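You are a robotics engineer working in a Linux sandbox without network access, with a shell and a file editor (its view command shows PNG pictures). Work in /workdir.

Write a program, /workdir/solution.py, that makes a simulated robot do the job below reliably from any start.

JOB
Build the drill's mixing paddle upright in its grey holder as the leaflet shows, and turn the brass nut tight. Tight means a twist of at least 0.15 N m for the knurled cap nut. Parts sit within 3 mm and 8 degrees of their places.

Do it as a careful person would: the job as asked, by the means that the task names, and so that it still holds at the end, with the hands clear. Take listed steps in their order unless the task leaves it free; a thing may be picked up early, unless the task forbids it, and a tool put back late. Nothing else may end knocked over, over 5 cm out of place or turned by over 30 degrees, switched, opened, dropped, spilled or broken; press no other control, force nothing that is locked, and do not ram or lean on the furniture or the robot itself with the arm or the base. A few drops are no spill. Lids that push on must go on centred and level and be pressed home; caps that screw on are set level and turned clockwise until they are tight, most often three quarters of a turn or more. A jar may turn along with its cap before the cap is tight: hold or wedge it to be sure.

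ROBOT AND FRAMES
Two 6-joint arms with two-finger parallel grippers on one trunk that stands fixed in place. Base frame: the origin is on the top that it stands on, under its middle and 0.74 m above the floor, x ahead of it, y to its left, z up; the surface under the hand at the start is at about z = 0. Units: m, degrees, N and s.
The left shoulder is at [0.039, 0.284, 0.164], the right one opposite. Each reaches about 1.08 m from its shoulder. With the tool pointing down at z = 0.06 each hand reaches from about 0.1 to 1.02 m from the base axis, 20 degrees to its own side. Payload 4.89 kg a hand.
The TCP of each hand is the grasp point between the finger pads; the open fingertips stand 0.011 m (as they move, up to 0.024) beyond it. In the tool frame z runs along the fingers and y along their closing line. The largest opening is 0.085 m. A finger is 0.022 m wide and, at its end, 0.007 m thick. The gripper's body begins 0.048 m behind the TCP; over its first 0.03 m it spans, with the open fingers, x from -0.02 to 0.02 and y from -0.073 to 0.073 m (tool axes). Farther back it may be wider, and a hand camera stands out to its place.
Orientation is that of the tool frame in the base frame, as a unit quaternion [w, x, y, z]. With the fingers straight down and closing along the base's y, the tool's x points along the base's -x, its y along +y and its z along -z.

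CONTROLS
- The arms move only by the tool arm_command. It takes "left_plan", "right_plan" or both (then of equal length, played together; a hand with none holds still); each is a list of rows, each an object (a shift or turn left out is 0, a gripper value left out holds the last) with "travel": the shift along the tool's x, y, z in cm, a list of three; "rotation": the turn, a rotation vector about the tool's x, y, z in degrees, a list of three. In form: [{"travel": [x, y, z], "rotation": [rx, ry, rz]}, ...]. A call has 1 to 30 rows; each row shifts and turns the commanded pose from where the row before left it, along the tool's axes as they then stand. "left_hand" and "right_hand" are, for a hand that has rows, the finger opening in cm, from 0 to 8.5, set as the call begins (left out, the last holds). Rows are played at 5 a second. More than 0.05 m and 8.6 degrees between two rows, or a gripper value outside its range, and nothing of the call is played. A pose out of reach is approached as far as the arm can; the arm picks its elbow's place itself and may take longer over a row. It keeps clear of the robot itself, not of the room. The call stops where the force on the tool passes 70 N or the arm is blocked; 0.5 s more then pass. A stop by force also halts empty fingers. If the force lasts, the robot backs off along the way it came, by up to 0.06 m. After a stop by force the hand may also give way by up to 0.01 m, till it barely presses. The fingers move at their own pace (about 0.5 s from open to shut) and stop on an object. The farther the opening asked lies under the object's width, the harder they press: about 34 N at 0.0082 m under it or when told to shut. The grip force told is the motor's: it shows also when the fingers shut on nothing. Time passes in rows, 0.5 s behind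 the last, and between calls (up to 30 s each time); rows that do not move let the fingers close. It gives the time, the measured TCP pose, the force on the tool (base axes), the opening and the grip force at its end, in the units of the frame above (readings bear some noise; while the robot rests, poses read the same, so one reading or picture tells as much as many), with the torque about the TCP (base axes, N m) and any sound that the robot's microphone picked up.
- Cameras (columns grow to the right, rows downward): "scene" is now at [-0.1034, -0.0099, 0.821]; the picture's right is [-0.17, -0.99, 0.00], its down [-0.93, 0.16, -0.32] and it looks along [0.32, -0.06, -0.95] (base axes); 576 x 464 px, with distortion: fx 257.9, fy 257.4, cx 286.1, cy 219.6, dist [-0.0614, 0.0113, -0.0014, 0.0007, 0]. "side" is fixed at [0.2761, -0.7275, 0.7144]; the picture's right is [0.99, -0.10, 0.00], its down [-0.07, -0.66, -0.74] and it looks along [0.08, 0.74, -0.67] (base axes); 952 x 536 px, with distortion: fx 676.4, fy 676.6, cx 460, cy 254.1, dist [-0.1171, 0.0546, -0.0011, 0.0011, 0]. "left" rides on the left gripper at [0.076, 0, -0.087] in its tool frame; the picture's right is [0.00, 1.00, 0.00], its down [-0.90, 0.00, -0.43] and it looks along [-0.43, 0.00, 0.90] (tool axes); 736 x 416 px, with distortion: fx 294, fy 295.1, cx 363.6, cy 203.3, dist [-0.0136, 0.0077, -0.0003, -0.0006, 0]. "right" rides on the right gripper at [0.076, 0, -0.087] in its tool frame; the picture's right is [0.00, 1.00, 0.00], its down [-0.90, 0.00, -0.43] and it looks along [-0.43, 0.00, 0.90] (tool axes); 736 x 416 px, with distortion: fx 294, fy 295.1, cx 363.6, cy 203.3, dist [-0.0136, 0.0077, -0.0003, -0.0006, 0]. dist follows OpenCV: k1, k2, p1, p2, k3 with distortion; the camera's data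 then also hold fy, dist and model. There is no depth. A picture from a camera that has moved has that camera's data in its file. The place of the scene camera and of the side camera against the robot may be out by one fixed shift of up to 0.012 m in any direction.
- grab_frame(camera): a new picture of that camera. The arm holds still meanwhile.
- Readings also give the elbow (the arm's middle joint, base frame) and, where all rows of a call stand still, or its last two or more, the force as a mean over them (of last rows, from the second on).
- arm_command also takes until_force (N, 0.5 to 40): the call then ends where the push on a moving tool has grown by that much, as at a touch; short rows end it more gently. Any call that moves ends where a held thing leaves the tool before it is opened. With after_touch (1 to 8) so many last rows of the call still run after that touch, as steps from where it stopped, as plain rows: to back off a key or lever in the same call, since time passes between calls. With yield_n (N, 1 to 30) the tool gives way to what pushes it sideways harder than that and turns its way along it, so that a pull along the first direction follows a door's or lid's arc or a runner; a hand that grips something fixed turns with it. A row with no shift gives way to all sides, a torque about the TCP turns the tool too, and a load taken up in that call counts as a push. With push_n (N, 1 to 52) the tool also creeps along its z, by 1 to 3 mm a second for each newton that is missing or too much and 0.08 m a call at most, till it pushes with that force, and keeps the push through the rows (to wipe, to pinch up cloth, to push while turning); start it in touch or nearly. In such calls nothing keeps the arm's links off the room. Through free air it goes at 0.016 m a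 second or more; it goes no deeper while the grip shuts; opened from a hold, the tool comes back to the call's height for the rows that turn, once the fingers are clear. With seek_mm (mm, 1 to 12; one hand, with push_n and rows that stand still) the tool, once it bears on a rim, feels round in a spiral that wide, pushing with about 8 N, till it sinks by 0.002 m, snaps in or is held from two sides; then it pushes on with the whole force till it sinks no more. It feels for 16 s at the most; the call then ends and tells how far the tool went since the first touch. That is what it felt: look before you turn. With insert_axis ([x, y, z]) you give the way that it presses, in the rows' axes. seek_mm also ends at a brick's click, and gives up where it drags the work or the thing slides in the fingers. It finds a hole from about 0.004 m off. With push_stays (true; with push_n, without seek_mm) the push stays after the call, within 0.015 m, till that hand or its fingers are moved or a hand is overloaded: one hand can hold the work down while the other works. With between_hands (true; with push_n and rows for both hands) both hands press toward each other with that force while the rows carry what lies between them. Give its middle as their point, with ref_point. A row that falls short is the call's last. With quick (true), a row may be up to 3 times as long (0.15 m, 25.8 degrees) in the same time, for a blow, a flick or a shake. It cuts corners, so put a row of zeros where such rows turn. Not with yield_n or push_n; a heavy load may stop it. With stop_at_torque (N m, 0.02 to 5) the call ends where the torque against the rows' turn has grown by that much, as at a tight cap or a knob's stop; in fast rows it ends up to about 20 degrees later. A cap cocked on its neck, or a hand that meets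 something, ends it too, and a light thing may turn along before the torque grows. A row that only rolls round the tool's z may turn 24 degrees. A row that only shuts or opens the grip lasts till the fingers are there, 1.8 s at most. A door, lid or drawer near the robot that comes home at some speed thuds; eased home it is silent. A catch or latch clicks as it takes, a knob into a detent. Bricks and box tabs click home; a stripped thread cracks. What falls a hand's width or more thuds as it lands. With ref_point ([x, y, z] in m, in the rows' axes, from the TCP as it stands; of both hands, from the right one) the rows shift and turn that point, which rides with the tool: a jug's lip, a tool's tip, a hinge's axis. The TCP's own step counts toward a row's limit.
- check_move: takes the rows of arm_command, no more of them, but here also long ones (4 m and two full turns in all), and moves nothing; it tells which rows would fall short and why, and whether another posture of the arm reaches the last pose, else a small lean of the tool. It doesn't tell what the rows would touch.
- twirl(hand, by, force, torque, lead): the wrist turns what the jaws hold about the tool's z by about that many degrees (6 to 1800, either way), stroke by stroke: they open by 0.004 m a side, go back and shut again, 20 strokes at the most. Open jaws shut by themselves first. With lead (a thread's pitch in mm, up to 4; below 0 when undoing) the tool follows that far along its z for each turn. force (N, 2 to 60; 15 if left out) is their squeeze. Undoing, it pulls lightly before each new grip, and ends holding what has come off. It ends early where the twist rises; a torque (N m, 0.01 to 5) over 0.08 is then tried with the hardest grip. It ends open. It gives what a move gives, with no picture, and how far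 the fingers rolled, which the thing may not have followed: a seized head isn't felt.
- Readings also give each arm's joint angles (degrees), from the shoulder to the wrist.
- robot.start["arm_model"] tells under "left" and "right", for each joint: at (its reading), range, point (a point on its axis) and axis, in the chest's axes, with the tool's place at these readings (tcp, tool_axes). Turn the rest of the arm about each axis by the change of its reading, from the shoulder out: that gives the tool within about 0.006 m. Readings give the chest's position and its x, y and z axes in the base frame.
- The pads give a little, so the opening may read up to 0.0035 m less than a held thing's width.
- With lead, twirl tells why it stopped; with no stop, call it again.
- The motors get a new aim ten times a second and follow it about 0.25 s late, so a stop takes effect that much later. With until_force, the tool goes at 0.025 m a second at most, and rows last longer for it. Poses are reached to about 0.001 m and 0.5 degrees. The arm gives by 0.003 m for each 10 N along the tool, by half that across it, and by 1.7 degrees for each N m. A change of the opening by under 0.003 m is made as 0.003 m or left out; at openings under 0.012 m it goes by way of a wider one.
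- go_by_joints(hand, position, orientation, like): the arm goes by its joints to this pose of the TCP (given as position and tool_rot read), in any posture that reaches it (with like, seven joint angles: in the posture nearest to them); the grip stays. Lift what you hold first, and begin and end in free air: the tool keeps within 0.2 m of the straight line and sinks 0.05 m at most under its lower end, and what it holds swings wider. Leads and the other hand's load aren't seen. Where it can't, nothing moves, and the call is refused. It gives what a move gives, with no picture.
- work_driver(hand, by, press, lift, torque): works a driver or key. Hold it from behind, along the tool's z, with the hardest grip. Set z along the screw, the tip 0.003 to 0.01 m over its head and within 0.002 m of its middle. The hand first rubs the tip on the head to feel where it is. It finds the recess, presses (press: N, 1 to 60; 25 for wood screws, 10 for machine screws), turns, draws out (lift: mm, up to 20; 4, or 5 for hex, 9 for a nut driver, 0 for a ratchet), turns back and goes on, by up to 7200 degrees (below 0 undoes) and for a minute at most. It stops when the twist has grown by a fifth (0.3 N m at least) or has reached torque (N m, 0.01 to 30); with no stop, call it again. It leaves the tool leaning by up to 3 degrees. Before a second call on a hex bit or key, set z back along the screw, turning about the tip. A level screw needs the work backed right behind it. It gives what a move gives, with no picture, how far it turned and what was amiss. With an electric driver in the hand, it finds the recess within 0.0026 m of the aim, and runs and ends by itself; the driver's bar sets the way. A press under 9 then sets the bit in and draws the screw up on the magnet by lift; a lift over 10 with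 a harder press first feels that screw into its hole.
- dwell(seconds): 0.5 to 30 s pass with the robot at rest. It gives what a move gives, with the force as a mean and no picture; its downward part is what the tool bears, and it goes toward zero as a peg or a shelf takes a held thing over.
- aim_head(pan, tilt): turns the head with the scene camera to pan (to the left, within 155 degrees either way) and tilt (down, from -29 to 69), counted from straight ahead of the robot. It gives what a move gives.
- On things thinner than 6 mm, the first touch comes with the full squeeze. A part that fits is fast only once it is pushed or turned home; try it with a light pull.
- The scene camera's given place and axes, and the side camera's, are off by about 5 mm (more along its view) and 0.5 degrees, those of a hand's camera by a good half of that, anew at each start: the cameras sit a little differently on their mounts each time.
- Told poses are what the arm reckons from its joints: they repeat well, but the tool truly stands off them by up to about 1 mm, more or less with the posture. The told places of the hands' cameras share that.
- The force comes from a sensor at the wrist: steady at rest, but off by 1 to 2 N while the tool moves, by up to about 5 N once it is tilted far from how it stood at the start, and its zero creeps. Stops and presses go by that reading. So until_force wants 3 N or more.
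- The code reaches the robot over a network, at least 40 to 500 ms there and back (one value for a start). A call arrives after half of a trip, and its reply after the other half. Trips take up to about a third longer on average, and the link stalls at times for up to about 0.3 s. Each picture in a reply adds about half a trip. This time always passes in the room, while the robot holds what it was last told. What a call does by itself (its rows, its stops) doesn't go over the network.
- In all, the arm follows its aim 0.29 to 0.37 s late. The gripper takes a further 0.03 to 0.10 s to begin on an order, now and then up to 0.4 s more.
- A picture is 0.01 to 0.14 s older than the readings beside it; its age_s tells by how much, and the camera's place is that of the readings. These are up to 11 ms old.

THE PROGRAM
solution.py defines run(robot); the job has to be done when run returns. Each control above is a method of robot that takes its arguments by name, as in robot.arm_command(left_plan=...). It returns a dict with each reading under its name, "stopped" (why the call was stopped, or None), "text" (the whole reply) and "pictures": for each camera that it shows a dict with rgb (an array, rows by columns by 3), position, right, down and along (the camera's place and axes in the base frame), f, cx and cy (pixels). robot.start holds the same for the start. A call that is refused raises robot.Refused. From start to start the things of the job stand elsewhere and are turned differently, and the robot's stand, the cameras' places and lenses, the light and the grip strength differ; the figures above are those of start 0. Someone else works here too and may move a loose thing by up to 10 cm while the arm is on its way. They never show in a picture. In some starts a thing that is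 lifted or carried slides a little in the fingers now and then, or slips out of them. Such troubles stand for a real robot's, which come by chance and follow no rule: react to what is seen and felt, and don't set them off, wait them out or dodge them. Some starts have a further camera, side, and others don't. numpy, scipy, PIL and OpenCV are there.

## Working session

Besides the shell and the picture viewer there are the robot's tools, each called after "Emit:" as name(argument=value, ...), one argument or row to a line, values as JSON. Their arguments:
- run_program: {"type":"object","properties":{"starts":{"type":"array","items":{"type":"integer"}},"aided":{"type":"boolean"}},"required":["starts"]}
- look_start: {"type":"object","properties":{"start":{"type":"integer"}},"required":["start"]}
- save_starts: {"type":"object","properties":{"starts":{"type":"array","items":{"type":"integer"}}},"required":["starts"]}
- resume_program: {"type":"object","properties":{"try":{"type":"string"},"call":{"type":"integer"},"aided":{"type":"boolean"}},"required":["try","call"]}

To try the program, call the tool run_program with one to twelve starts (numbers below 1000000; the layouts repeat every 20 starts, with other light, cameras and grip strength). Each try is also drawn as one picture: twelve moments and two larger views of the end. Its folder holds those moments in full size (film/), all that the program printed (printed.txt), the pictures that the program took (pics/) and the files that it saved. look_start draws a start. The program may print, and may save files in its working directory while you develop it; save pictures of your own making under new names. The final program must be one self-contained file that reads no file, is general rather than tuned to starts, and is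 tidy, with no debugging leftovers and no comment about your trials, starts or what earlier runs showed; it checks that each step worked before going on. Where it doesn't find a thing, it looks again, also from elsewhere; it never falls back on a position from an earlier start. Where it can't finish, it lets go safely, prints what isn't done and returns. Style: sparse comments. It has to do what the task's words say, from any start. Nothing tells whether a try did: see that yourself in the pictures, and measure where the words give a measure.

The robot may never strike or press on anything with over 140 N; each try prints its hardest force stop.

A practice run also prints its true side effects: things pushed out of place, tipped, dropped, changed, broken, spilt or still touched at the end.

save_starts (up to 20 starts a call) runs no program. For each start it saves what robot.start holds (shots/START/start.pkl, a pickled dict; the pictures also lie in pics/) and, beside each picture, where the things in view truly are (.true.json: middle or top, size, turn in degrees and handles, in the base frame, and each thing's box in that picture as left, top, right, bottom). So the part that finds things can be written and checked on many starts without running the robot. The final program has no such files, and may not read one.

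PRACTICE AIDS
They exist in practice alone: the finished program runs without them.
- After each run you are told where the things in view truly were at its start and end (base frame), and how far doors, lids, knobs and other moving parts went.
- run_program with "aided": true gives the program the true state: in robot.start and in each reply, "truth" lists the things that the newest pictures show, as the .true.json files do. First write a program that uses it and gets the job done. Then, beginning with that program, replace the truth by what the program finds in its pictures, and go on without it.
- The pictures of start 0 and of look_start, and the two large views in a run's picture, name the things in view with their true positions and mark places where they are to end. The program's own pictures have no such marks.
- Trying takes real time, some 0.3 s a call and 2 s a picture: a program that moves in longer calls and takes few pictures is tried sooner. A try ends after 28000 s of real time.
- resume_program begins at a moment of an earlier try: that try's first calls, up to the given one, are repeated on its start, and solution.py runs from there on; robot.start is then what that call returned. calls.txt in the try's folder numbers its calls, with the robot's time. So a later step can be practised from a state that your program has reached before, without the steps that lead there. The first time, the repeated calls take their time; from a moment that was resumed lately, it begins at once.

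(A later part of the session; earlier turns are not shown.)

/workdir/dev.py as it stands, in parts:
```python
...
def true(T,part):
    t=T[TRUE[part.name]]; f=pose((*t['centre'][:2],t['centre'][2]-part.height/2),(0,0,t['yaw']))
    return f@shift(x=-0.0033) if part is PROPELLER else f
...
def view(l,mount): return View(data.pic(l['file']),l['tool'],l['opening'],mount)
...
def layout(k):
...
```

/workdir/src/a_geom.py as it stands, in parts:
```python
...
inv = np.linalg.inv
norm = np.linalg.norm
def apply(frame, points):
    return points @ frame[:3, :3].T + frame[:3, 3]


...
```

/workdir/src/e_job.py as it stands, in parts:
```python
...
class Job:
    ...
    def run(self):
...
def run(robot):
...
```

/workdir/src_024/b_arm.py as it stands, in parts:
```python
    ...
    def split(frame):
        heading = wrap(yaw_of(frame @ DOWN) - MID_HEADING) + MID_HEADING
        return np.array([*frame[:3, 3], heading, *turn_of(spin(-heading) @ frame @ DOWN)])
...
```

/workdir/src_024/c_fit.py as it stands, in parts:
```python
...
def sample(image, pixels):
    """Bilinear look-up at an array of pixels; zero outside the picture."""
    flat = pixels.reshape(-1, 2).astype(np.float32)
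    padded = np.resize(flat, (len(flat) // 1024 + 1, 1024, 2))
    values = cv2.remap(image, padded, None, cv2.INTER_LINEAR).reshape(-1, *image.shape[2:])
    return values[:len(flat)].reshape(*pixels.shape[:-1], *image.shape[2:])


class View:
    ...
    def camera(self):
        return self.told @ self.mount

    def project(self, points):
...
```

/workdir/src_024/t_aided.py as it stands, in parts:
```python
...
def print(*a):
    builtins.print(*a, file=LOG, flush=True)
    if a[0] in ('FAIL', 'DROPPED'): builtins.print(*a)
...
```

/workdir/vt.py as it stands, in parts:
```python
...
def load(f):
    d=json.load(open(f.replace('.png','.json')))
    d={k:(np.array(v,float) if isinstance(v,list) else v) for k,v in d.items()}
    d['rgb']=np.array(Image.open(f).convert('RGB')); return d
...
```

```bash
cd /workdir && for s in 111 152 198; do echo == $s; grep -n -A200 'weigh' runs/034_start$s/log.txt | grep -E 'twirl|inspect|stop_at_torque|fit_built' | cut -c1-420; done; ls shots | head -150 | tr '\n' ' '; cat mont.py
```

```text
== 111
261-fit_built cap nut c [ 190.1 -183.   224.7] yaw -98.9 tilt 0.1 | 
266-   #237 t435 twirl {'hand': 'right', 'by': 720, 'force': 15, 'torque': 0.25, 'lead': 0.8} [ 190.  -182.7  241.6] tilt 0.5 yaw 50.4 F [0.2, 0.4, -0.3] M [-0.06, 0.05, -0.03] op 0.0389 fingers rolled: 720.0 strokes: 6
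267-   #238 t488 twirl {'hand': 'right', 'by': 720, 'force': 15, 'torque': 0.25, 'lead': 0.8} [ 190.7 -182.5  239. ] tilt 1.4 yaw 50.7 F [0.3, 0.4, -0.2] M [-0.05, 0.05, -0.04] op 0.0389 fingers rolled: 720.0 strokes: 6
268-   #239 t547 twirl {'hand': 'right', 'by': 720, 'force': 15, 'torque': 0.25, 'lead': 0.8} [ 189.9 -182.   237.3] tilt 1.2 yaw 51.6 F [0.1, -0.1, 0.1] M [0.01, 0.03, -0.02] op 0.0389 fingers rolled: 710.0 strokes: 7 stopped: it turns too hard, or the strokes slip, at about 0.21 N m
269-   #240 t560 twirl {'hand': 'right', 'by': 720, 'force': 15, 'torque': 0.25, 'lead': 0.8} [ 190.  -181.9  237.3] tilt 1.1 yaw 39.3 F [0.2, 0.1, 0.0] M [-0.01, 0.05, -0.03] op 0.0392 fingers rolled: 6.0 strokes: 2 stopped: the twist at the wrist rose to the torque asked for
276-fit_built cap nut c [ 190.1 -182.7  218.2] yaw -96.7 tilt 0.1 | 
277-fit_built propeller c [ 190.4 -182.9  195.7] yaw -106.2 tilt 0.0 | 
278-fit_built turbine c [ 190.3 -182.8  151. ] yaw -106.7 tilt 0.0 | 
279-inspect -5.5 | []
284-   #253 t582  {'stop_at_torque': 0.06} [ 190.5 -183.   238.5] tilt 0.1 yaw 55.4 F [0.3, 0.2, 0.5] M [0.01, 0.06, -0.03] op 0.0252 
292-fit_built cap nut c [ 190.3 -183.4  217.6] yaw -99.0 tilt 0.0 | 
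293-fit_built propeller c [ 190.  -182.8  195.8] yaw -101.0 tilt 0.0 | 
294-fit_built turbine c [ 190.  -183.   151.4] yaw -101.4 tilt 0.1 | 
295-inspect -0.2 | []
== 152
238-fit_built cap nut c [ 207.4 -154.6  225.4] yaw -115.0 tilt 0.1 | 
244-   #215 t324 twirl {'hand': 'right', 'by': 720, 'force': 15, 'torque': 0.25, 'lead': 0.8} [ 208.4 -154.1  241.4] tilt 0.7 yaw 49.3 F [-0.1, 0.6, 0.8] M [-0.07, -0.04, 0.04] op 0.0388 fingers rolled: 720.0 strokes: 6
245-   #216 t374 twirl {'hand': 'right', 'by': 720, 'force': 15, 'torque': 0.25, 'lead': 0.8} [ 208.8 -154.1  238.3] tilt 1.2 yaw 49.0 F [-0.3, 0.3, 0.9] M [-0.05, -0.04, 0.01] op 0.0384 fingers rolled: 720.0 strokes: 6
246-   #217 t424 twirl {'hand': 'right', 'by': 720, 'force': 15, 'torque': 0.25, 'lead': 0.8} [ 209.2 -153.5  235.6] tilt 2.1 yaw 49.4 F [0.1, 0.2, -0.1] M [-0.01, 0.0, 0.01] op 0.0384 fingers rolled: 720.0 strokes: 6
247-   #218 t436 twirl {'hand': 'right', 'by': 720, 'force': 15, 'torque': 0.25, 'lead': 0.8} [ 209.4 -153.8  235.7] tilt 1.9 yaw 30.7 F [0.1, 0.2, 0.3] M [-0.03, 0.01, 0.01] op 0.0384 fingers rolled: 15.0 strokes: 2 stopped: the twist at the wrist rose to the torque asked for
254-fit_built cap nut c [ 207.5 -153.9  218.8] yaw -115.3 tilt 0.1 | 
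255-fit_built propeller c [ 207.7 -153.9  196.2] yaw -124.1 tilt 0.0 | 
256-fit_built turbine c [ 207.9 -154.   151.7] yaw -123.9 tilt 0.0 | 
257-inspect -7.4 | []
264-   #233 t454  {'stop_at_torque': 0.06} [ 208.5 -153.5  238.4] tilt 0.4 yaw 57.2 F [-0.2, 0.7, 3.2] M [-0.12, 0.01, 0.0] op 0.026 
272-fit_built cap nut c [ 207.8 -154.2  218.5] yaw -111.4 tilt 0.0 | 
273-fit_built propeller c [ 208.  -154.2  196.6] yaw -116.8 tilt 0.0 | 
274-fit_built turbine c [ 208.  -154.2  152.1] yaw -116.7 tilt 0.1 | 
275-inspect -0.1 | []
== 198
233-fit_built cap nut c [ 214.1 -171.2  223.7] yaw -11.3 tilt 0.1 | 
238-   #209 t338 twirl {'hand': 'right', 'by': 720, 'force': 15, 'torque': 0.25, 'lead': 0.8} [ 214.  -171.5  240.9] tilt 0.3 yaw 50.3 F [0.6, -0.1, -0.1] M [0.01, 0.08, 0.0] op 0.0387 fingers rolled: 720.0 strokes: 6
239-   #210 t391 twirl {'hand': 'right', 'by': 720, 'force': 15, 'torque': 0.25, 'lead': 0.8} [ 215.  -171.9  238.3] tilt 1.1 yaw 50.6 F [-0.1, -0.3, 0.1] M [0.02, -0.03, 0.0] op 0.0387 fingers rolled: 720.0 strokes: 6
240-   #211 t444 twirl {'hand': 'right', 'by': 720, 'force': 15, 'torque': 0.25, 'lead': 0.8} [ 215.2 -172.5  237. ] tilt 1.3 yaw 50.6 F [0.1, -0.4, -0.3] M [0.05, 0.01, 0.02] op 0.0396 fingers rolled: 720.0 strokes: 6
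241-   #212 t456 twirl {'hand': 'right', 'by': 720, 'force': 15, 'torque': 0.25, 'lead': 0.8} [ 215.  -172.4  237. ] tilt 1.3 yaw 29.9 F [-0.3, -0.3, -0.3] M [0.01, -0.04, -0.02] op 0.0384 fingers rolled: 8.0 strokes: 2 stopped: the twist at the wrist rose to the torque asked for
248-fit_built cap nut c [ 213.8 -171.4  218.1] yaw -12.9 tilt 0.1 | 
249-fit_built propeller c [ 214.1 -171.2  196.4] yaw -18.4 tilt 0.1 | 
250-fit_built turbine c [ 214.  -171.3  152.1] yaw -19.9 tilt 0.1 | 
251-inspect -7.1 | []
257-   #226 t477  {'stop_at_torque': 0.06} [ 214.1 -171.   238.7] tilt 0.3 yaw 56.6 F [0.2, -0.1, 0.1] M [-0.02, 0.02, 0.01] op 0.026 
265-fit_built cap nut c [ 214.  -171.4  218. ] yaw -12.6 tilt 0.0 | 
266-fit_built propeller c [ 213.8 -171.2  196.3] yaw -10.6 tilt 0.1 | 
267-fit_built turbine c [ 214.1 -171.3  152. ] yaw -12.1 tilt 0.2 | 
268-inspect 0.7 | []
0 1 10 100 101 102 103 104 105 106 107 108 109 11 110 111 112 113 114 115 116 117 118 119 12 120 121 122 123 124 125 126 127 128 129 13 130 131 132 133 134 135 136 137 138 139 14 140 141 142 143 144 145 146 147 148 149 15 150 151 152 153 154 155 156 157 158 159 16 160 161 162 163 164 165 166 167 168 169 17 170 171 172 173 174 175 176 177 178 179 18 180 181 182 183 184 185 186 187 188 189 19 190 191 192 193 194 195 196 197 198 199 2 3 4 5 6 7 8 9 import sys
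from PIL import Image
def mont(files, out, cols=2, rot=0, scale=1, crop=None):
    ims=[Image.open(f).convert('RGB') for f in files]
    if crop: ims=[i.crop(crop) for i in ims]
    if rot: ims=[i.rotate(rot,expand=True) for i in ims]
    ims=[i.resize((int(i.width*scale),int(i.height*scale)),Image.LANCZOS) for i in ims]
    w=max(i.width for i in ims);h=max(i.height for i in ims)
    W=Image.new('RGB',(w*cols,h*((len(ims)+cols-1)//cols)))
    for j,i in enumerate(ims): W.paste(i,(w*(j%cols),h*(j//cols)))
    W.save(out)
```

```bash
cd /workdir && cat data.py dev.py | head -80; ls shots/100 shots/100/pics; python3 -c "
import json;d=json.load(open('shots/100/pics/000_scene.true.json'));print(json.dumps(d)[:1500])"
```

```text
import glob, pickle, json, numpy as np
from PIL import Image
def run(d):
    L=pickle.load(open(d+'/log.pkl','rb')); F=[f for f in sorted(glob.glob(d+'/pics/*_right.png'),key=lambda f:int(f.split('/')[-1].split('_')[0])) if '/000_' not in f]
    for l,f in zip(L,F): l['file']=f; l['T']={t['name']:t for t in l['truth'] or []}
    return L
def pic(f):
    d=json.load(open(f.replace('.png','.json'))); d['rgb']=np.array(Image.open(f).convert('RGB')); return d
def runs():
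    best={}
    for d in sorted(glob.glob('runs/01[012]_start*')): best[int(d.split('start')[1])]=d
    return dict(sorted(best.items()))
def get(L,tag): return [l for l in L if l['tag']==tag]
import data, time
src=''.join(open('src/'+f).read() for f in ('a_geom.py','b_arm.py','c_fit.py'))
import os
if os.path.exists('src/d_find.py'): src+=open('src/d_find.py').read()
exec(src)
from vt import tile
np.set_printoptions(suppress=True,precision=2,linewidth=200)
TRUE = {'shaft': 'paddle shaft', 'splash guard': 'splash guard', 'long spacer': 'long spacer', 'turbine': 'six-blade turbine', 'short spacer': 'short spacer', 'propeller': 'three-blade propeller', 'cap nut': 'knurled cap nut'}
def true(T,part):
    t=T[TRUE[part.name]]; f=pose((*t['centre'][:2],t['centre'][2]-part.height/2),(0,0,t['yaw']))
    return f@shift(x=-0.0033) if part is PROPELLER else f
def fixtures(L):
    T={}
    for l in L[:6]: T.update(l['T'])
    t=T['paddle holder']; h=pose((*t['centre'][:2],0),(0,0,t['yaw']))
    t=T['paddle leaflet']; lf=pose((*t['centre'][:2],0),(0,0,t['yaw']+90))@shift(x=-0.0965)
    return T,h,shift(0.17,T['paddle shaft']['centre'][1]+0.105),lf
def view(l,mount): return View(data.pic(l['file']),l['tool'],l['opening'],mount)
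def draw(v,items,centre=None,half=40,zoom=6,gamma=0.6,dots=True):
    im=data_rgb(v)
    if centre is None: c=np.array([368,208]); hw,hh=368,208
    else: c=v.project(np.array(centre)); hw=hh=half
    o=c-(hw,hh); M=np.array([[zoom,0,-zoom*o[0]],[0,zoom,-zoom*o[1]]],float)
    out=cv2.warpAffine(im,M,(int(2*hw*zoom),int(2*hh*zoom)),flags=cv2.INTER_CUBIC)
    out=(np.clip(out/255,0,1)**gamma*255).astype(np.uint8)
    for shape,frame in items if dots else ():
        _,px,_=v.outline(shape,frame)
        for p in (px-o)*zoom: cv2.circle(out,(int(round(p[0])),int(round(p[1]))),1,(0,255,0),-1)
    return out
def data_rgb(v): return v.rgb
def layout(k):
    import json,glob
    T={}
    for f in glob.glob(f'shots/{k}/pics/*.true.json'):
        d=json.load(open(f))
        for t in (d if isinstance(d,list) else d['things']): T[t['name']]=t
    T,h,b,lf=fixtures([{'T':T}])
    s=Scene.__new__(Scene); s.holder,s.board,s.leaflet=h,b,lf; s.where={p:true(T,p) for p in PARTS}; s.built=[]
    s.where[SHAFT]=b@IN_STAND
    return s
shots/100:
pics
start.pkl

shots/100/pics:
000_left.json
000_left.png
000_left.true.json
000_right.json
000_right.png
000_right.true.json
000_scene.json
000_scene.png
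000_scene.true.json
000_side.json
000_side.png
000_side.true.json
{"time_s": 0.0, "things": [{"name": "paddle holder", "centre": [0.207, -0.211, 0.019], "size": [0.1, 0.08, 0.037], "yaw": -161.0, "tilt": 0, "foot_top_z": [0.0, 0.037], "box": [239, 338, 323, 420]}, {"name": "paddle shaft", "centre": [0.225, -0.03, 0.114], "size": [0.022, 0.022, 0.213], "yaw": -90.0, "tilt": 0, "foot_top_z": [0.008, 0.221], "box": [253, 201, 267, 288]}, {"name": "splash guard", "centre": [0.22, 0.171, 0.019], "size": [0.1, 0.1, 0.022], "yaw": -151.0, "tilt": 0, "foot_top_z": [0.008, 0.03], "box": [208, 213, 255, 244]}, {"name": "long spacer", "centre": [0.23, 0.045, 0.031], "size": [0.018, 0.018, 0.045], "yaw": -90.0, "tilt": 0, "foot_top_z": [0.008, 0.053], "box": [247, 248, 257, 272]}, {"name": "six-blade turbine", "centre": [0.084, 0.16, 0.02], "size": [0.054, 0.048, 0.024], "yaw": -172.0, "tilt": 0, "foot_top_z": [0.008, 0.032], "box": [161, 231, 180, 250]}, {"name": "short spacer", "centre": [0.129, 0.015, 0.018], "size": [0.018, 0.018, 0.02], "yaw": -177.0, "tilt": 0, "foot_top_z": [0.008, 0.028], "box": [197, 279, 208, 294]}, {"name": "three-blade propeller", "centre": [0.14, 0.065, 0.02], "size": [0.039, 0.044, 0.024], "yaw": 8.0, "tilt": 0, "foot_top_z": [0.008, 0.032], "box": [191, 258, 215, 279]}, {"name": "knurled cap nut", "centre": [0.153, -0.056, 0.017], "size": [0.026, 0.026, 0.018], "yaw": 76.0, "tilt": 0, "foot_top_z": [0.008, 0.026], "box": [216, 306, 232, 323]}, {"name": "paddle leaflet", "centre": [0.445, 0.029, 0.133], "size": [0.42, 0.1
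```

```bash
cd /workdir && cat > t40.py <<'E'
from dev import *
import glob
from PIL import Image
tiles=[];seen=set()
for d in sorted(glob.glob('runs/03[34]_start*')+glob.glob('runs/027_start*')):
    k=int(d.split('start')[1])
    if k%20 in seen: continue
    try: L=data.run(d)
    except Exception as e: continue
    seen.add(k%20)
    s=layout(k%20)
    u,v=np.meshgrid(np.linspace(0.21,-0.21,420),np.linspace(1,0,297))
    P=apply(s.leaflet,np.dstack([v*0.135,u,v*0.265]))
    best=None; tot=0; cnt=0
    for l in L[:6]:
        vw=view(l,L[-1]['mount']); px=vw.project(P); w=sample(vw.clear,px)*(apply(inv(vw.camera),P)[...,2]>0.02)/norm(P-vw.camera[:3,3],axis=2)**8
        tot=tot+sample(vw.rgb,px)*w[...,None]; cnt=cnt+w
    im=(tot/(cnt[...,None]+1e-9)).clip(0,255).astype(np.uint8).copy()
    cv2.putText(im,str(k),(5,20),0,0.7,(255,0,0),2); tiles.append(im)
print(sorted(seen))
while len(tiles)%4: tiles.append(tiles[0]*0)
Image.fromarray(np.vstack([np.hstack(tiles[i:i+4]) for i in range(0,len(tiles),4)])).save('v/a.png')
E
python3 t40.py
```

```text
[0, 1, 2, 3, 4, 5, 6, 7, 8, 9, 11, 12, 13, 14, 15, 16, 18, 19]
```

View /workdir/v/a.png

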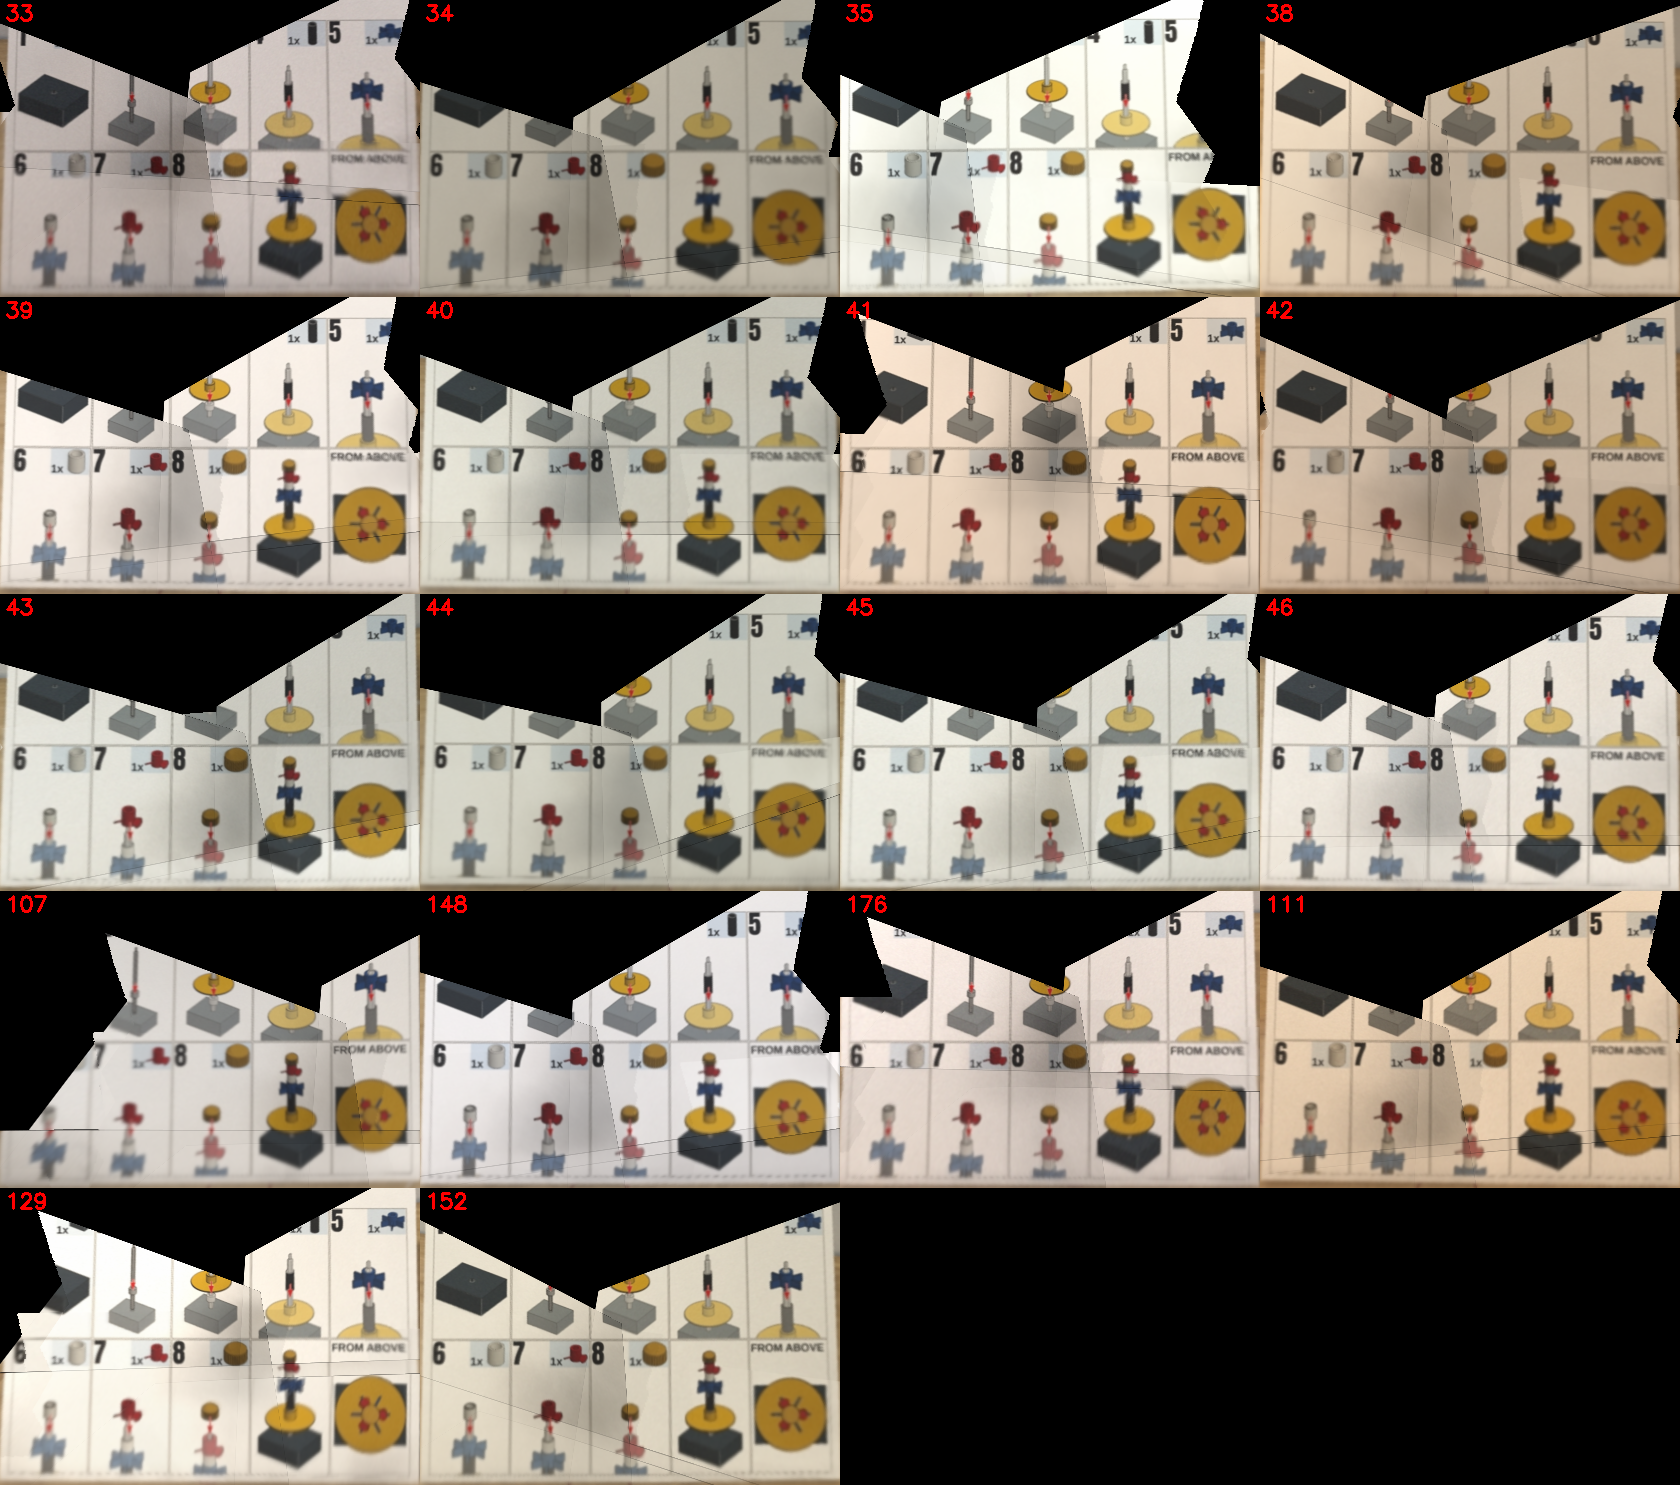

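Emit:
run_program(
  starts=[210,217,202,206,213,219,230,237,222,226,233,239],
)

```text
start 210: the program ran to its end; ended at 497 s after 243 calls; force stops 0; side effects: none; picture: runs/035_start210/film.png
truly, at the start (base frame, m): paddle holder middle [0.194, -0.179, 0.019], turned -106.0 degrees; paddle shaft middle [0.225, -0.03, 0.114], turned -90.0 degrees; splash guard middle [0.243, 0.146, 0.019], turned -11.0 degrees; long spacer middle [0.23, 0.045, 0.031], turned -90.0 degrees; six-blade turbine middle [0.101, 0.243, 0.012], turned -126.0 degrees; short spacer middle [0.165, 0.045, 0.018], turned -90.0 degrees; three-blade propeller middle [0.105, 0.077, 0.02], turned -70.0 degrees; knurled cap nut middle [0.143, -0.009, 0.017], turned 70.0 degrees; paddle leaflet middle [0.439, 0.074, 0.133], turned -84.0 degrees
truly, at the end (base frame, m): paddle holder middle [0.194, -0.179, 0.019], turned -106.0 degrees; paddle shaft middle [0.194, -0.179, 0.111], turned -104.0 degrees; splash guard middle [0.194, -0.18, 0.084], turned -13.0 degrees; long spacer middle [0.194, -0.179, 0.118], turned -85.0 degrees; six-blade turbine middle [0.194, -0.179, 0.152], turned -105.0 degrees; short spacer middle [0.194, -0.179, 0.174], turned -86.0 degrees; three-blade propeller middle [0.193, -0.182, 0.196], turned -105.0 degrees; knurled cap nut middle [0.194, -0.179, 0.218], turned 100.0 degrees; paddle parts board middle [0.17, 0.075, 0.02], turned -90.0 degrees; paddle leaflet middle [0.439, 0.074, 0.133], turned -84.0 degrees
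The paddle is built and its nut is tight.

start 217: the program ran to its end; ended at 739 s after 487 calls; force stops 0; side effects: none; picture: runs/035_start217/film.png
truly, at the start (base frame, m): paddle holder middle [0.214, -0.171, 0.019], turned 58.0 degrees; paddle shaft middle [0.225, -0.03, 0.114], turned -90.0 degrees; splash guard middle [0.247, 0.236, 0.017], turned -5.0 degrees; long spacer middle [0.299, 0.015, 0.023], turned -169.0 degrees; six-blade turbine middle [0.067, 0.26, 0.012], turned -56.0 degrees; short spacer middle [0.165, 0.045, 0.018], turned -90.0 degrees; three-blade propeller middle [0.105, 0.077, 0.02], turned -70.0 degrees; knurled cap nut middle [0.152, -0.026, 0.017], turned -63.0 degrees; paddle leaflet middle [0.432, 0.029, 0.133], turned -87.0 degrees
truly, at the end (base frame, m): paddle holder middle [0.214, -0.171, 0.019], turned 58.0 degrees; paddle shaft middle [0.215, -0.171, 0.111], turned -122.0 degrees; splash guard middle [0.214, -0.172, 0.084], turned 4.0 degrees; long spacer middle [0.214, -0.171, 0.118], turned -176.0 degrees; six-blade turbine middle [0.214, -0.171, 0.152], turned -62.0 degrees; short spacer middle [0.214, -0.171, 0.174], turned -94.0 degrees; three-blade propeller middle [0.216, -0.174, 0.196], turned -61.0 degrees; knurled cap nut middle [0.152, -0.026, 0.017], turned -63.0 degrees; paddle parts board middle [0.17, 0.075, 0.02], turned -90.0 degrees; paddle leaflet middle [0.432, 0.029, 0.133], turned -87.0 degrees
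cap nut: the cap nut cannot be reached; trying again
cap nut: the cap nut cannot be reached; trying again
cap nut: the cap nut cannot be reached; trying again
cap nut: the cap nut cannot be reached; trying again
cap nut: the cap nut cannot be reached; trying again
cap nut: the cap nut cannot be reached; trying again
Stopped: the cap nut cannot be reached. Not done: cap nut, tightening the nut

start 202: the program ran to its end; ended at 544 s after 237 calls; force stops 0; side effects: none; picture: runs/035_start202/film.png
truly, at the start (base frame, m): paddle holder middle [0.147, -0.213, 0.019], turned 17.0 degrees; paddle shaft middle [0.225, -0.03, 0.114], turned -90.0 degrees; splash guard middle [0.21, 0.15, 0.019], turned -90.0 degrees; long spacer middle [0.26, 0.017, 0.031], turned -177.0 degrees; six-blade turbine middle [0.079, 0.264, 0.012], turned 177.0 degrees; short spacer middle [0.145, -0.015, 0.018], turned 106.0 degrees; three-blade propeller middle [0.105, 0.077, 0.02], turned -70.0 degrees; knurled cap nut middle [0.128, -0.094, 0.009], turned -45.0 degrees; paddle leaflet middle [0.452, 0.061, 0.133], turned -84.0 degrees
truly, at the end (base frame, m): paddle holder middle [0.147, -0.213, 0.019], turned 17.0 degrees; paddle shaft middle [0.147, -0.213, 0.111], turned -102.0 degrees; splash guard middle [0.147, -0.213, 0.084], turned -85.0 degrees; long spacer middle [0.147, -0.214, 0.118], turned -166.0 degrees; six-blade turbine middle [0.147, -0.213, 0.152], turned 137.0 degrees; short spacer middle [0.147, -0.213, 0.174], turned 150.0 degrees; three-blade propeller middle [0.147, -0.216, 0.196], turned -102.0 degrees; knurled cap nut middle [0.147, -0.213, 0.218], turned -38.0 degrees; paddle parts board middle [0.17, 0.075, 0.02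], turned -90.0 degrees; paddle leaflet middle [0.452, 0.061, 0.133], turned -84.0 degrees
The paddle is built and its nut is tight.

start 206: the program ran to its end; ended at 455 s after 232 calls; force stops 0; side effects: none; picture: runs/035_start206/film.png
truly, at the start (base frame, m): paddle holder middle [0.158, -0.178, 0.019], turned -132.0 degrees; paddle shaft middle [0.225, -0.03, 0.114], turned -90.0 degrees; splash guard middle [0.253, 0.221, 0.018], turned 59.0 degrees; long spacer middle [0.256, 0.019, 0.031], turned 38.0 degrees; six-blade turbine middle [0.058, 0.154, 0.018], turned -159.0 degrees; short spacer middle [0.167, -0.021, 0.018], turned 113.0 degrees; three-blade propeller middle [0.19, 0.061, 0.02], turned -108.0 degrees; knurled cap nut middle [0.113, -0.079, 0.009], turned -130.0 degrees; paddle leaflet middle [0.442, 0.043, 0.133], turned -90.0 degrees
truly, at the end (base frame, m): paddle holder middle [0.158, -0.178, 0.019], turned -132.0 degrees; paddle shaft middle [0.158, -0.178, 0.111], turned -72.0 degrees; splash guard middle [0.157, -0.178, 0.084], turned 62.0 degrees; long spacer middle [0.157, -0.178, 0.118], turned 32.0 degrees; six-blade turbine middle [0.157, -0.178, 0.152], turned -132.0 degrees; short spacer middle [0.157, -0.178, 0.174], turned 160.0 degrees; three-blade propeller middle [0.155, -0.18, 0.196], turned -131.0 degrees; knurled cap nut middle [0.158, -0.178, 0.218], turned -157.0 degrees; paddle parts board middle [0.17, 0.075, 0.02], turned -90.0 degrees; paddle leaflet middle [0.442, 0.043, 0.133], turned -90.0 degrees
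The paddle is built and its nut is tight.

start 213: the program ran to its end; ended at 494 s after 234 calls; force stops 0; side effects: none; picture: runs/035_start213/film.png
truly, at the start (base frame, m): paddle holder middle [0.162, -0.178, 0.019], turned -9.0 degrees; paddle shaft middle [0.225, -0.03, 0.114], turned -90.0 degrees; splash guard middle [0.165, 0.178, 0.019], turned -90.0 degrees; long spacer middle [0.243, 0.012, 0.031], turned 133.0 degrees; six-blade turbine middle [0.054, 0.257, 0.012], turned -166.0 degrees; short spacer middle [0.165, 0.045, 0.018], turned -90.0 degrees; three-blade propeller middle [0.105, 0.077, 0.02], turned -70.0 degrees; knurled cap nut middle [0.155, -0.024, 0.017], turned -81.0 degrees; paddle leaflet middle [0.41, 0.053, 0.133], turned -88.0 degrees
truly, at the end (base frame, m): paddle holder middle [0.161, -0.178, 0.019], turned -9.0 degrees; paddle shaft middle [0.162, -0.177, 0.111], turned -68.0 degrees; splash guard middle [0.162, -0.178, 0.084], turned -98.0 degrees; long spacer middle [0.162, -0.177, 0.118], turned 116.0 degrees; six-blade turbine middle [0.162, -0.178, 0.152], turned 171.0 degrees; short spacer middle [0.162, -0.178, 0.174], turned -102.0 degrees; three-blade propeller middle [0.16, -0.18, 0.196], turned -128.0 degrees; knurled cap nut middle [0.162, -0.177, 0.218], turned -73.0 degrees; paddle leaflet middle [0.41, 0.053, 0.133], turned -88.0 degrees; paddle parts board middle [0.17, 0.075, 0.02], turned -90.0 degrees
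The paddle is built and its nut is tight.

start 219: the program ran to its end; ended at 479 s after 244 calls; force stops 0; side effects: none; picture: runs/035_start219/film.png
truly, at the start (base frame, m): paddle holder middle [0.175, -0.217, 0.019], turned 153.0 degrees; paddle shaft middle [0.225, -0.03, 0.114], turned -90.0 degrees; splash guard middle [0.241, 0.233, 0.017], turned -118.0 degrees; long spacer middle [0.23, 0.045, 0.031], turned -90.0 degrees; six-blade turbine middle [0.213, 0.108, 0.02], turned -102.0 degrees; short spacer middle [0.107, 0.018, 0.018], turned 142.0 degrees; three-blade propeller middle [0.111, 0.075, 0.02], turned -103.0 degrees; knurled cap nut middle [0.089, -0.055, 0.017], turned -44.0 degrees; paddle leaflet middle [0.449, 0.036, 0.133], turned -94.0 degrees
truly, at the end (base frame, m): paddle holder middle [0.175, -0.217, 0.019], turned 153.0 degrees; paddle shaft middle [0.175, -0.217, 0.111], turned -85.0 degrees; splash guard middle [0.175, -0.217, 0.084], turned -114.0 degrees; long spacer middle [0.175, -0.217, 0.118], turned -86.0 degrees; six-blade turbine middle [0.175, -0.217, 0.152], turned -87.0 degrees; short spacer middle [0.175, -0.217, 0.174], turned 146.0 degrees; three-blade propeller middle [0.175, -0.22, 0.196], turned -86.0 degrees; knurled cap nut middle [0.175, -0.217, 0.218], turned -8.0 degrees; paddle leaflet middle [0.449, 0.036, 0.133], turned -94.0 degrees; paddle parts board middle [0.17, 0.075, 0.02], turned -90.0 degrees
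The paddle is built and its nut is tight.

start 230: the program ran to its end; ended at 479 s after 246 calls; force stops 0; side effects: none; picture: runs/035_start230/film.png
truly, at the start (base frame, m): paddle holder middle [0.194, -0.179, 0.019], turned -106.0 degrees; paddle shaft middle [0.225, -0.03, 0.114], turned -90.0 degrees; splash guard middle [0.243, 0.146, 0.019], turned -11.0 degrees; long spacer middle [0.23, 0.045, 0.031], turned -90.0 degrees; six-blade turbine middle [0.101, 0.243, 0.012], turned -126.0 degrees; short spacer middle [0.165, 0.045, 0.018], turned -90.0 degrees; three-blade propeller middle [0.105, 0.077, 0.02], turned -70.0 degrees; knurled cap nut middle [0.143, -0.009, 0.017], turned 70.0 degrees; paddle leaflet middle [0.439, 0.074, 0.133], turned -84.0 degrees
truly, at the end (base frame, m): paddle holder middle [0.194, -0.179, 0.019], turned -106.0 degrees; paddle shaft middle [0.194, -0.179, 0.111], turned -104.0 degrees; splash guard middle [0.194, -0.179, 0.084], turned -11.0 degrees; long spacer middle [0.194, -0.179, 0.118], turned -89.0 degrees; six-blade turbine middle [0.194, -0.179, 0.152], turned -106.0 degrees; short spacer middle [0.193, -0.179, 0.174], turned -93.0 degrees; three-blade propeller middle [0.193, -0.182, 0.196], turned -105.0 degrees; knurled cap nut middle [0.194, -0.179, 0.218], turned 108.0 degrees; paddle parts board middle [0.17, 0.075, 0.02], turned -90.0 degrees; paddle leaflet middle [0.439, 0.074, 0.133], turned -84.0 degrees
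propeller: the fingers missed the propeller; trying again
The paddle is built and its nut is tight.

start 237: the program ran to its end; ended at 1849 s after 1222 calls; force stops 0; side effects: none; picture: runs/035_start237/film.png
truly, at the start (base frame, m): paddle holder middle [0.214, -0.171, 0.019], turned 58.0 degrees; paddle shaft middle [0.225, -0.03, 0.114], turned -90.0 degrees; splash guard middle [0.247, 0.236, 0.017], turned -5.0 degrees; long spacer middle [0.299, 0.015, 0.023], turned -169.0 degrees; six-blade turbine middle [0.067, 0.26, 0.012], turned -56.0 degrees; short spacer middle [0.165, 0.045, 0.018], turned -90.0 degrees; three-blade propeller middle [0.105, 0.077, 0.02], turned -70.0 degrees; knurled cap nut middle [0.152, -0.026, 0.017], turned -63.0 degrees; paddle leaflet middle [0.432, 0.029, 0.133], turned -87.0 degrees
truly, at the end (base frame, m): paddle holder middle [0.214, -0.171, 0.019], turned 58.0 degrees; paddle shaft middle [0.215, -0.171, 0.111], turned -122.0 degrees; splash guard middle [0.215, -0.171, 0.084], turned 7.0 degrees; long spacer middle [0.214, -0.171, 0.118], turned 178.0 degrees; six-blade turbine middle [0.214, -0.171, 0.152], turned -63.0 degrees; short spacer middle [0.215, -0.171, 0.174], turned -96.0 degrees; three-blade propeller middle [0.216, -0.174, 0.196], turned -62.0 degrees; knurled cap nut middle [0.152, -0.026, 0.017], turned -63.0 degrees; paddle parts board middle [0.17, 0.075, 0.02], turned -90.0 degrees; paddle leaflet middle [0.432, 0.029, 0.133], turned -87.0 degrees
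cap nut: the fingers did not get round the cap nut; trying again
cap nut: the fingers did not get round the cap nut; trying again
cap nut: the fingers did not get round the cap nut; trying again
cap nut: the fingers did not get round the cap nut; trying again
cap nut: the fingers did not get round the cap nut; trying again
cap nut: the fingers did not get round the cap nut; trying again
Stopped: the cap nut cannot be reached. Not done: cap nut, tightening the nut

start 222: the program ran to its end; ended at 501 s after 237 calls; force stops 0; side effects: none; picture: runs/035_start222/film.png
truly, at the start (base frame, m): paddle holder middle [0.147, -0.213, 0.019], turned 17.0 degrees; paddle shaft middle [0.225, -0.03, 0.114], turned -90.0 degrees; splash guard middle [0.21, 0.15, 0.019], turned -90.0 degrees; long spacer middle [0.26, 0.017, 0.031], turned -177.0 degrees; six-blade turbine middle [0.079, 0.264, 0.012], turned 177.0 degrees; short spacer middle [0.145, -0.015, 0.018], turned 106.0 degrees; three-blade propeller middle [0.105, 0.077, 0.02], turned -70.0 degrees; knurled cap nut middle [0.128, -0.094, 0.009], turned -45.0 degrees; paddle leaflet middle [0.452, 0.061, 0.133], turned -84.0 degrees
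truly, at the end (base frame, m): paddle holder middle [0.147, -0.213, 0.019], turned 17.0 degrees; paddle shaft middle [0.147, -0.214, 0.111], turned -103.0 degrees; splash guard middle [0.147, -0.214, 0.084], turned -92.0 degrees; long spacer middle [0.147, -0.214, 0.118], turned -170.0 degrees; six-blade turbine middle [0.147, -0.214, 0.152], turned -164.0 degrees; short spacer middle [0.147, -0.214, 0.174], turned 122.0 degrees; three-blade propeller middle [0.146, -0.217, 0.196], turned -103.0 degrees; knurled cap nut middle [0.147, -0.214, 0.218], turned -46.0 degrees; paddle parts board middle [0.17, 0.075, 0.02], turned -90.0 degrees; paddle leaflet middle [0.452, 0.061, 0.133], turned -84.0 degrees
The paddle is built and its nut is tight.

start 226: the program ran to its end; ended at 552 s after 253 calls; force stops 0; side effects: none; picture: runs/035_start226/film.png
truly, at the start (base frame, m): paddle holder middle [0.158, -0.178, 0.019], turned -132.0 degrees; paddle shaft middle [0.225, -0.03, 0.114], turned -90.0 degrees; splash guard middle [0.253, 0.221, 0.018], turned 59.0 degrees; long spacer middle [0.256, 0.019, 0.031], turned 38.0 degrees; six-blade turbine middle [0.058, 0.154, 0.018], turned -159.0 degrees; short spacer middle [0.167, -0.021, 0.018], turned 113.0 degrees; three-blade propeller middle [0.19, 0.061, 0.02], turned -108.0 degrees; knurled cap nut middle [0.113, -0.079, 0.009], turned -130.0 degrees; paddle leaflet middle [0.442, 0.043, 0.133], turned -90.0 degrees
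truly, at the end (base frame, m): paddle holder middle [0.158, -0.178, 0.019], turned -132.0 degrees; paddle shaft middle [0.158, -0.178, 0.111], turned -71.0 degrees; splash guard middle [0.157, -0.178, 0.084], turned 63.0 degrees; long spacer middle [0.157, -0.178, 0.118], turned 47.0 degrees; six-blade turbine middle [0.158, -0.178, 0.152], turned -132.0 degrees; short spacer middle [0.158, -0.178, 0.174], turned 69.0 degrees; three-blade propeller middle [0.156, -0.181, 0.196], turned -131.0 degrees; knurled cap nut middle [0.158, -0.178, 0.218], turned -169.0 degrees; paddle parts board middle [0.17, 0.075, 0.02], turned -90.0 degrees; paddle leaflet middle [0.442, 0.043, 0.133], turned -90.0 degrees
The paddle is built and its nut is tight.

start 233: the program ran to its end; ended at 515 s after 251 calls; force stops 0; side effects: none; picture: runs/035_start233/film.png
truly, at the start (base frame, m): paddle holder middle [0.161, -0.178, 0.019], turned -9.0 degrees; paddle shaft middle [0.225, -0.03, 0.114], turned -90.0 degrees; splash guard middle [0.165, 0.178, 0.019], turned -90.0 degrees; long spacer middle [0.243, 0.012, 0.031], turned 133.0 degrees; six-blade turbine middle [0.054, 0.257, 0.012], turned -166.0 degrees; short spacer middle [0.165, 0.045, 0.018], turned -90.0 degrees; three-blade propeller middle [0.105, 0.077, 0.02], turned -70.0 degrees; knurled cap nut middle [0.155, -0.024, 0.017], turned -81.0 degrees; paddle leaflet middle [0.41, 0.053, 0.133], turned -88.0 degrees
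truly, at the end (base frame, m): paddle holder middle [0.161, -0.178, 0.019], turned -9.0 degrees; paddle shaft middle [0.161, -0.178, 0.111], turned -72.0 degrees; splash guard middle [0.161, -0.178, 0.084], turned -92.0 degrees; long spacer middle [0.162, -0.178, 0.118], turned 120.0 degrees; six-blade turbine middle [0.162, -0.178, 0.152], turned 168.0 degrees; short spacer middle [0.162, -0.178, 0.174], turned -87.0 degrees; three-blade propeller middle [0.159, -0.18, 0.196], turned -132.0 degrees; knurled cap nut middle [0.161, -0.178, 0.218], turned -78.0 degrees; paddle leaflet middle [0.41, 0.053, 0.133], turned -88.0 degrees; paddle parts board middle [0.17, 0.075, 0.02], turned -90.0 degrees
turbine: the fingers missed the turbine; trying again
The paddle is built and its nut is tight.

start 239: the program ran to its end; ended at 537 s after 235 calls; force stops 0; side effects: none; picture: runs/035_start239/film.png
truly, at the start (base frame, m): paddle holder middle [0.175, -0.217, 0.019], turned 153.0 degrees; paddle shaft middle [0.225, -0.03, 0.114], turned -90.0 degrees; splash guard middle [0.241, 0.233, 0.017], turned -118.0 degrees; long spacer middle [0.23, 0.045, 0.031], turned -90.0 degrees; six-blade turbine middle [0.213, 0.108, 0.02], turned -102.0 degrees; short spacer middle [0.107, 0.018, 0.018], turned 142.0 degrees; three-blade propeller middle [0.111, 0.075, 0.02], turned -103.0 degrees; knurled cap nut middle [0.089, -0.055, 0.017], turned -44.0 degrees; paddle leaflet middle [0.449, 0.036, 0.133], turned -94.0 degrees
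truly, at the end (base frame, m): paddle holder middle [0.175, -0.217, 0.019], turned 153.0 degrees; paddle shaft middle [0.175, -0.217, 0.111], turned -86.0 degrees; splash guard middle [0.175, -0.216, 0.084], turned -115.0 degrees; long spacer middle [0.175, -0.217, 0.118], turned -88.0 degrees; six-blade turbine middle [0.175, -0.217, 0.152], turned -87.0 degrees; short spacer middle [0.175, -0.217, 0.174], turned 151.0 degrees; three-blade propeller middle [0.175, -0.22, 0.196], turned -86.0 degrees; knurled cap nut middle [0.175, -0.217, 0.218], turned -6.0 degrees; paddle leaflet middle [0.449, 0.036, 0.133], turned -94.0 degrees; paddle parts board middle [0.17, 0.075, 0.02], turned -90.0 degrees
The paddle is built and its nut is tight.
```

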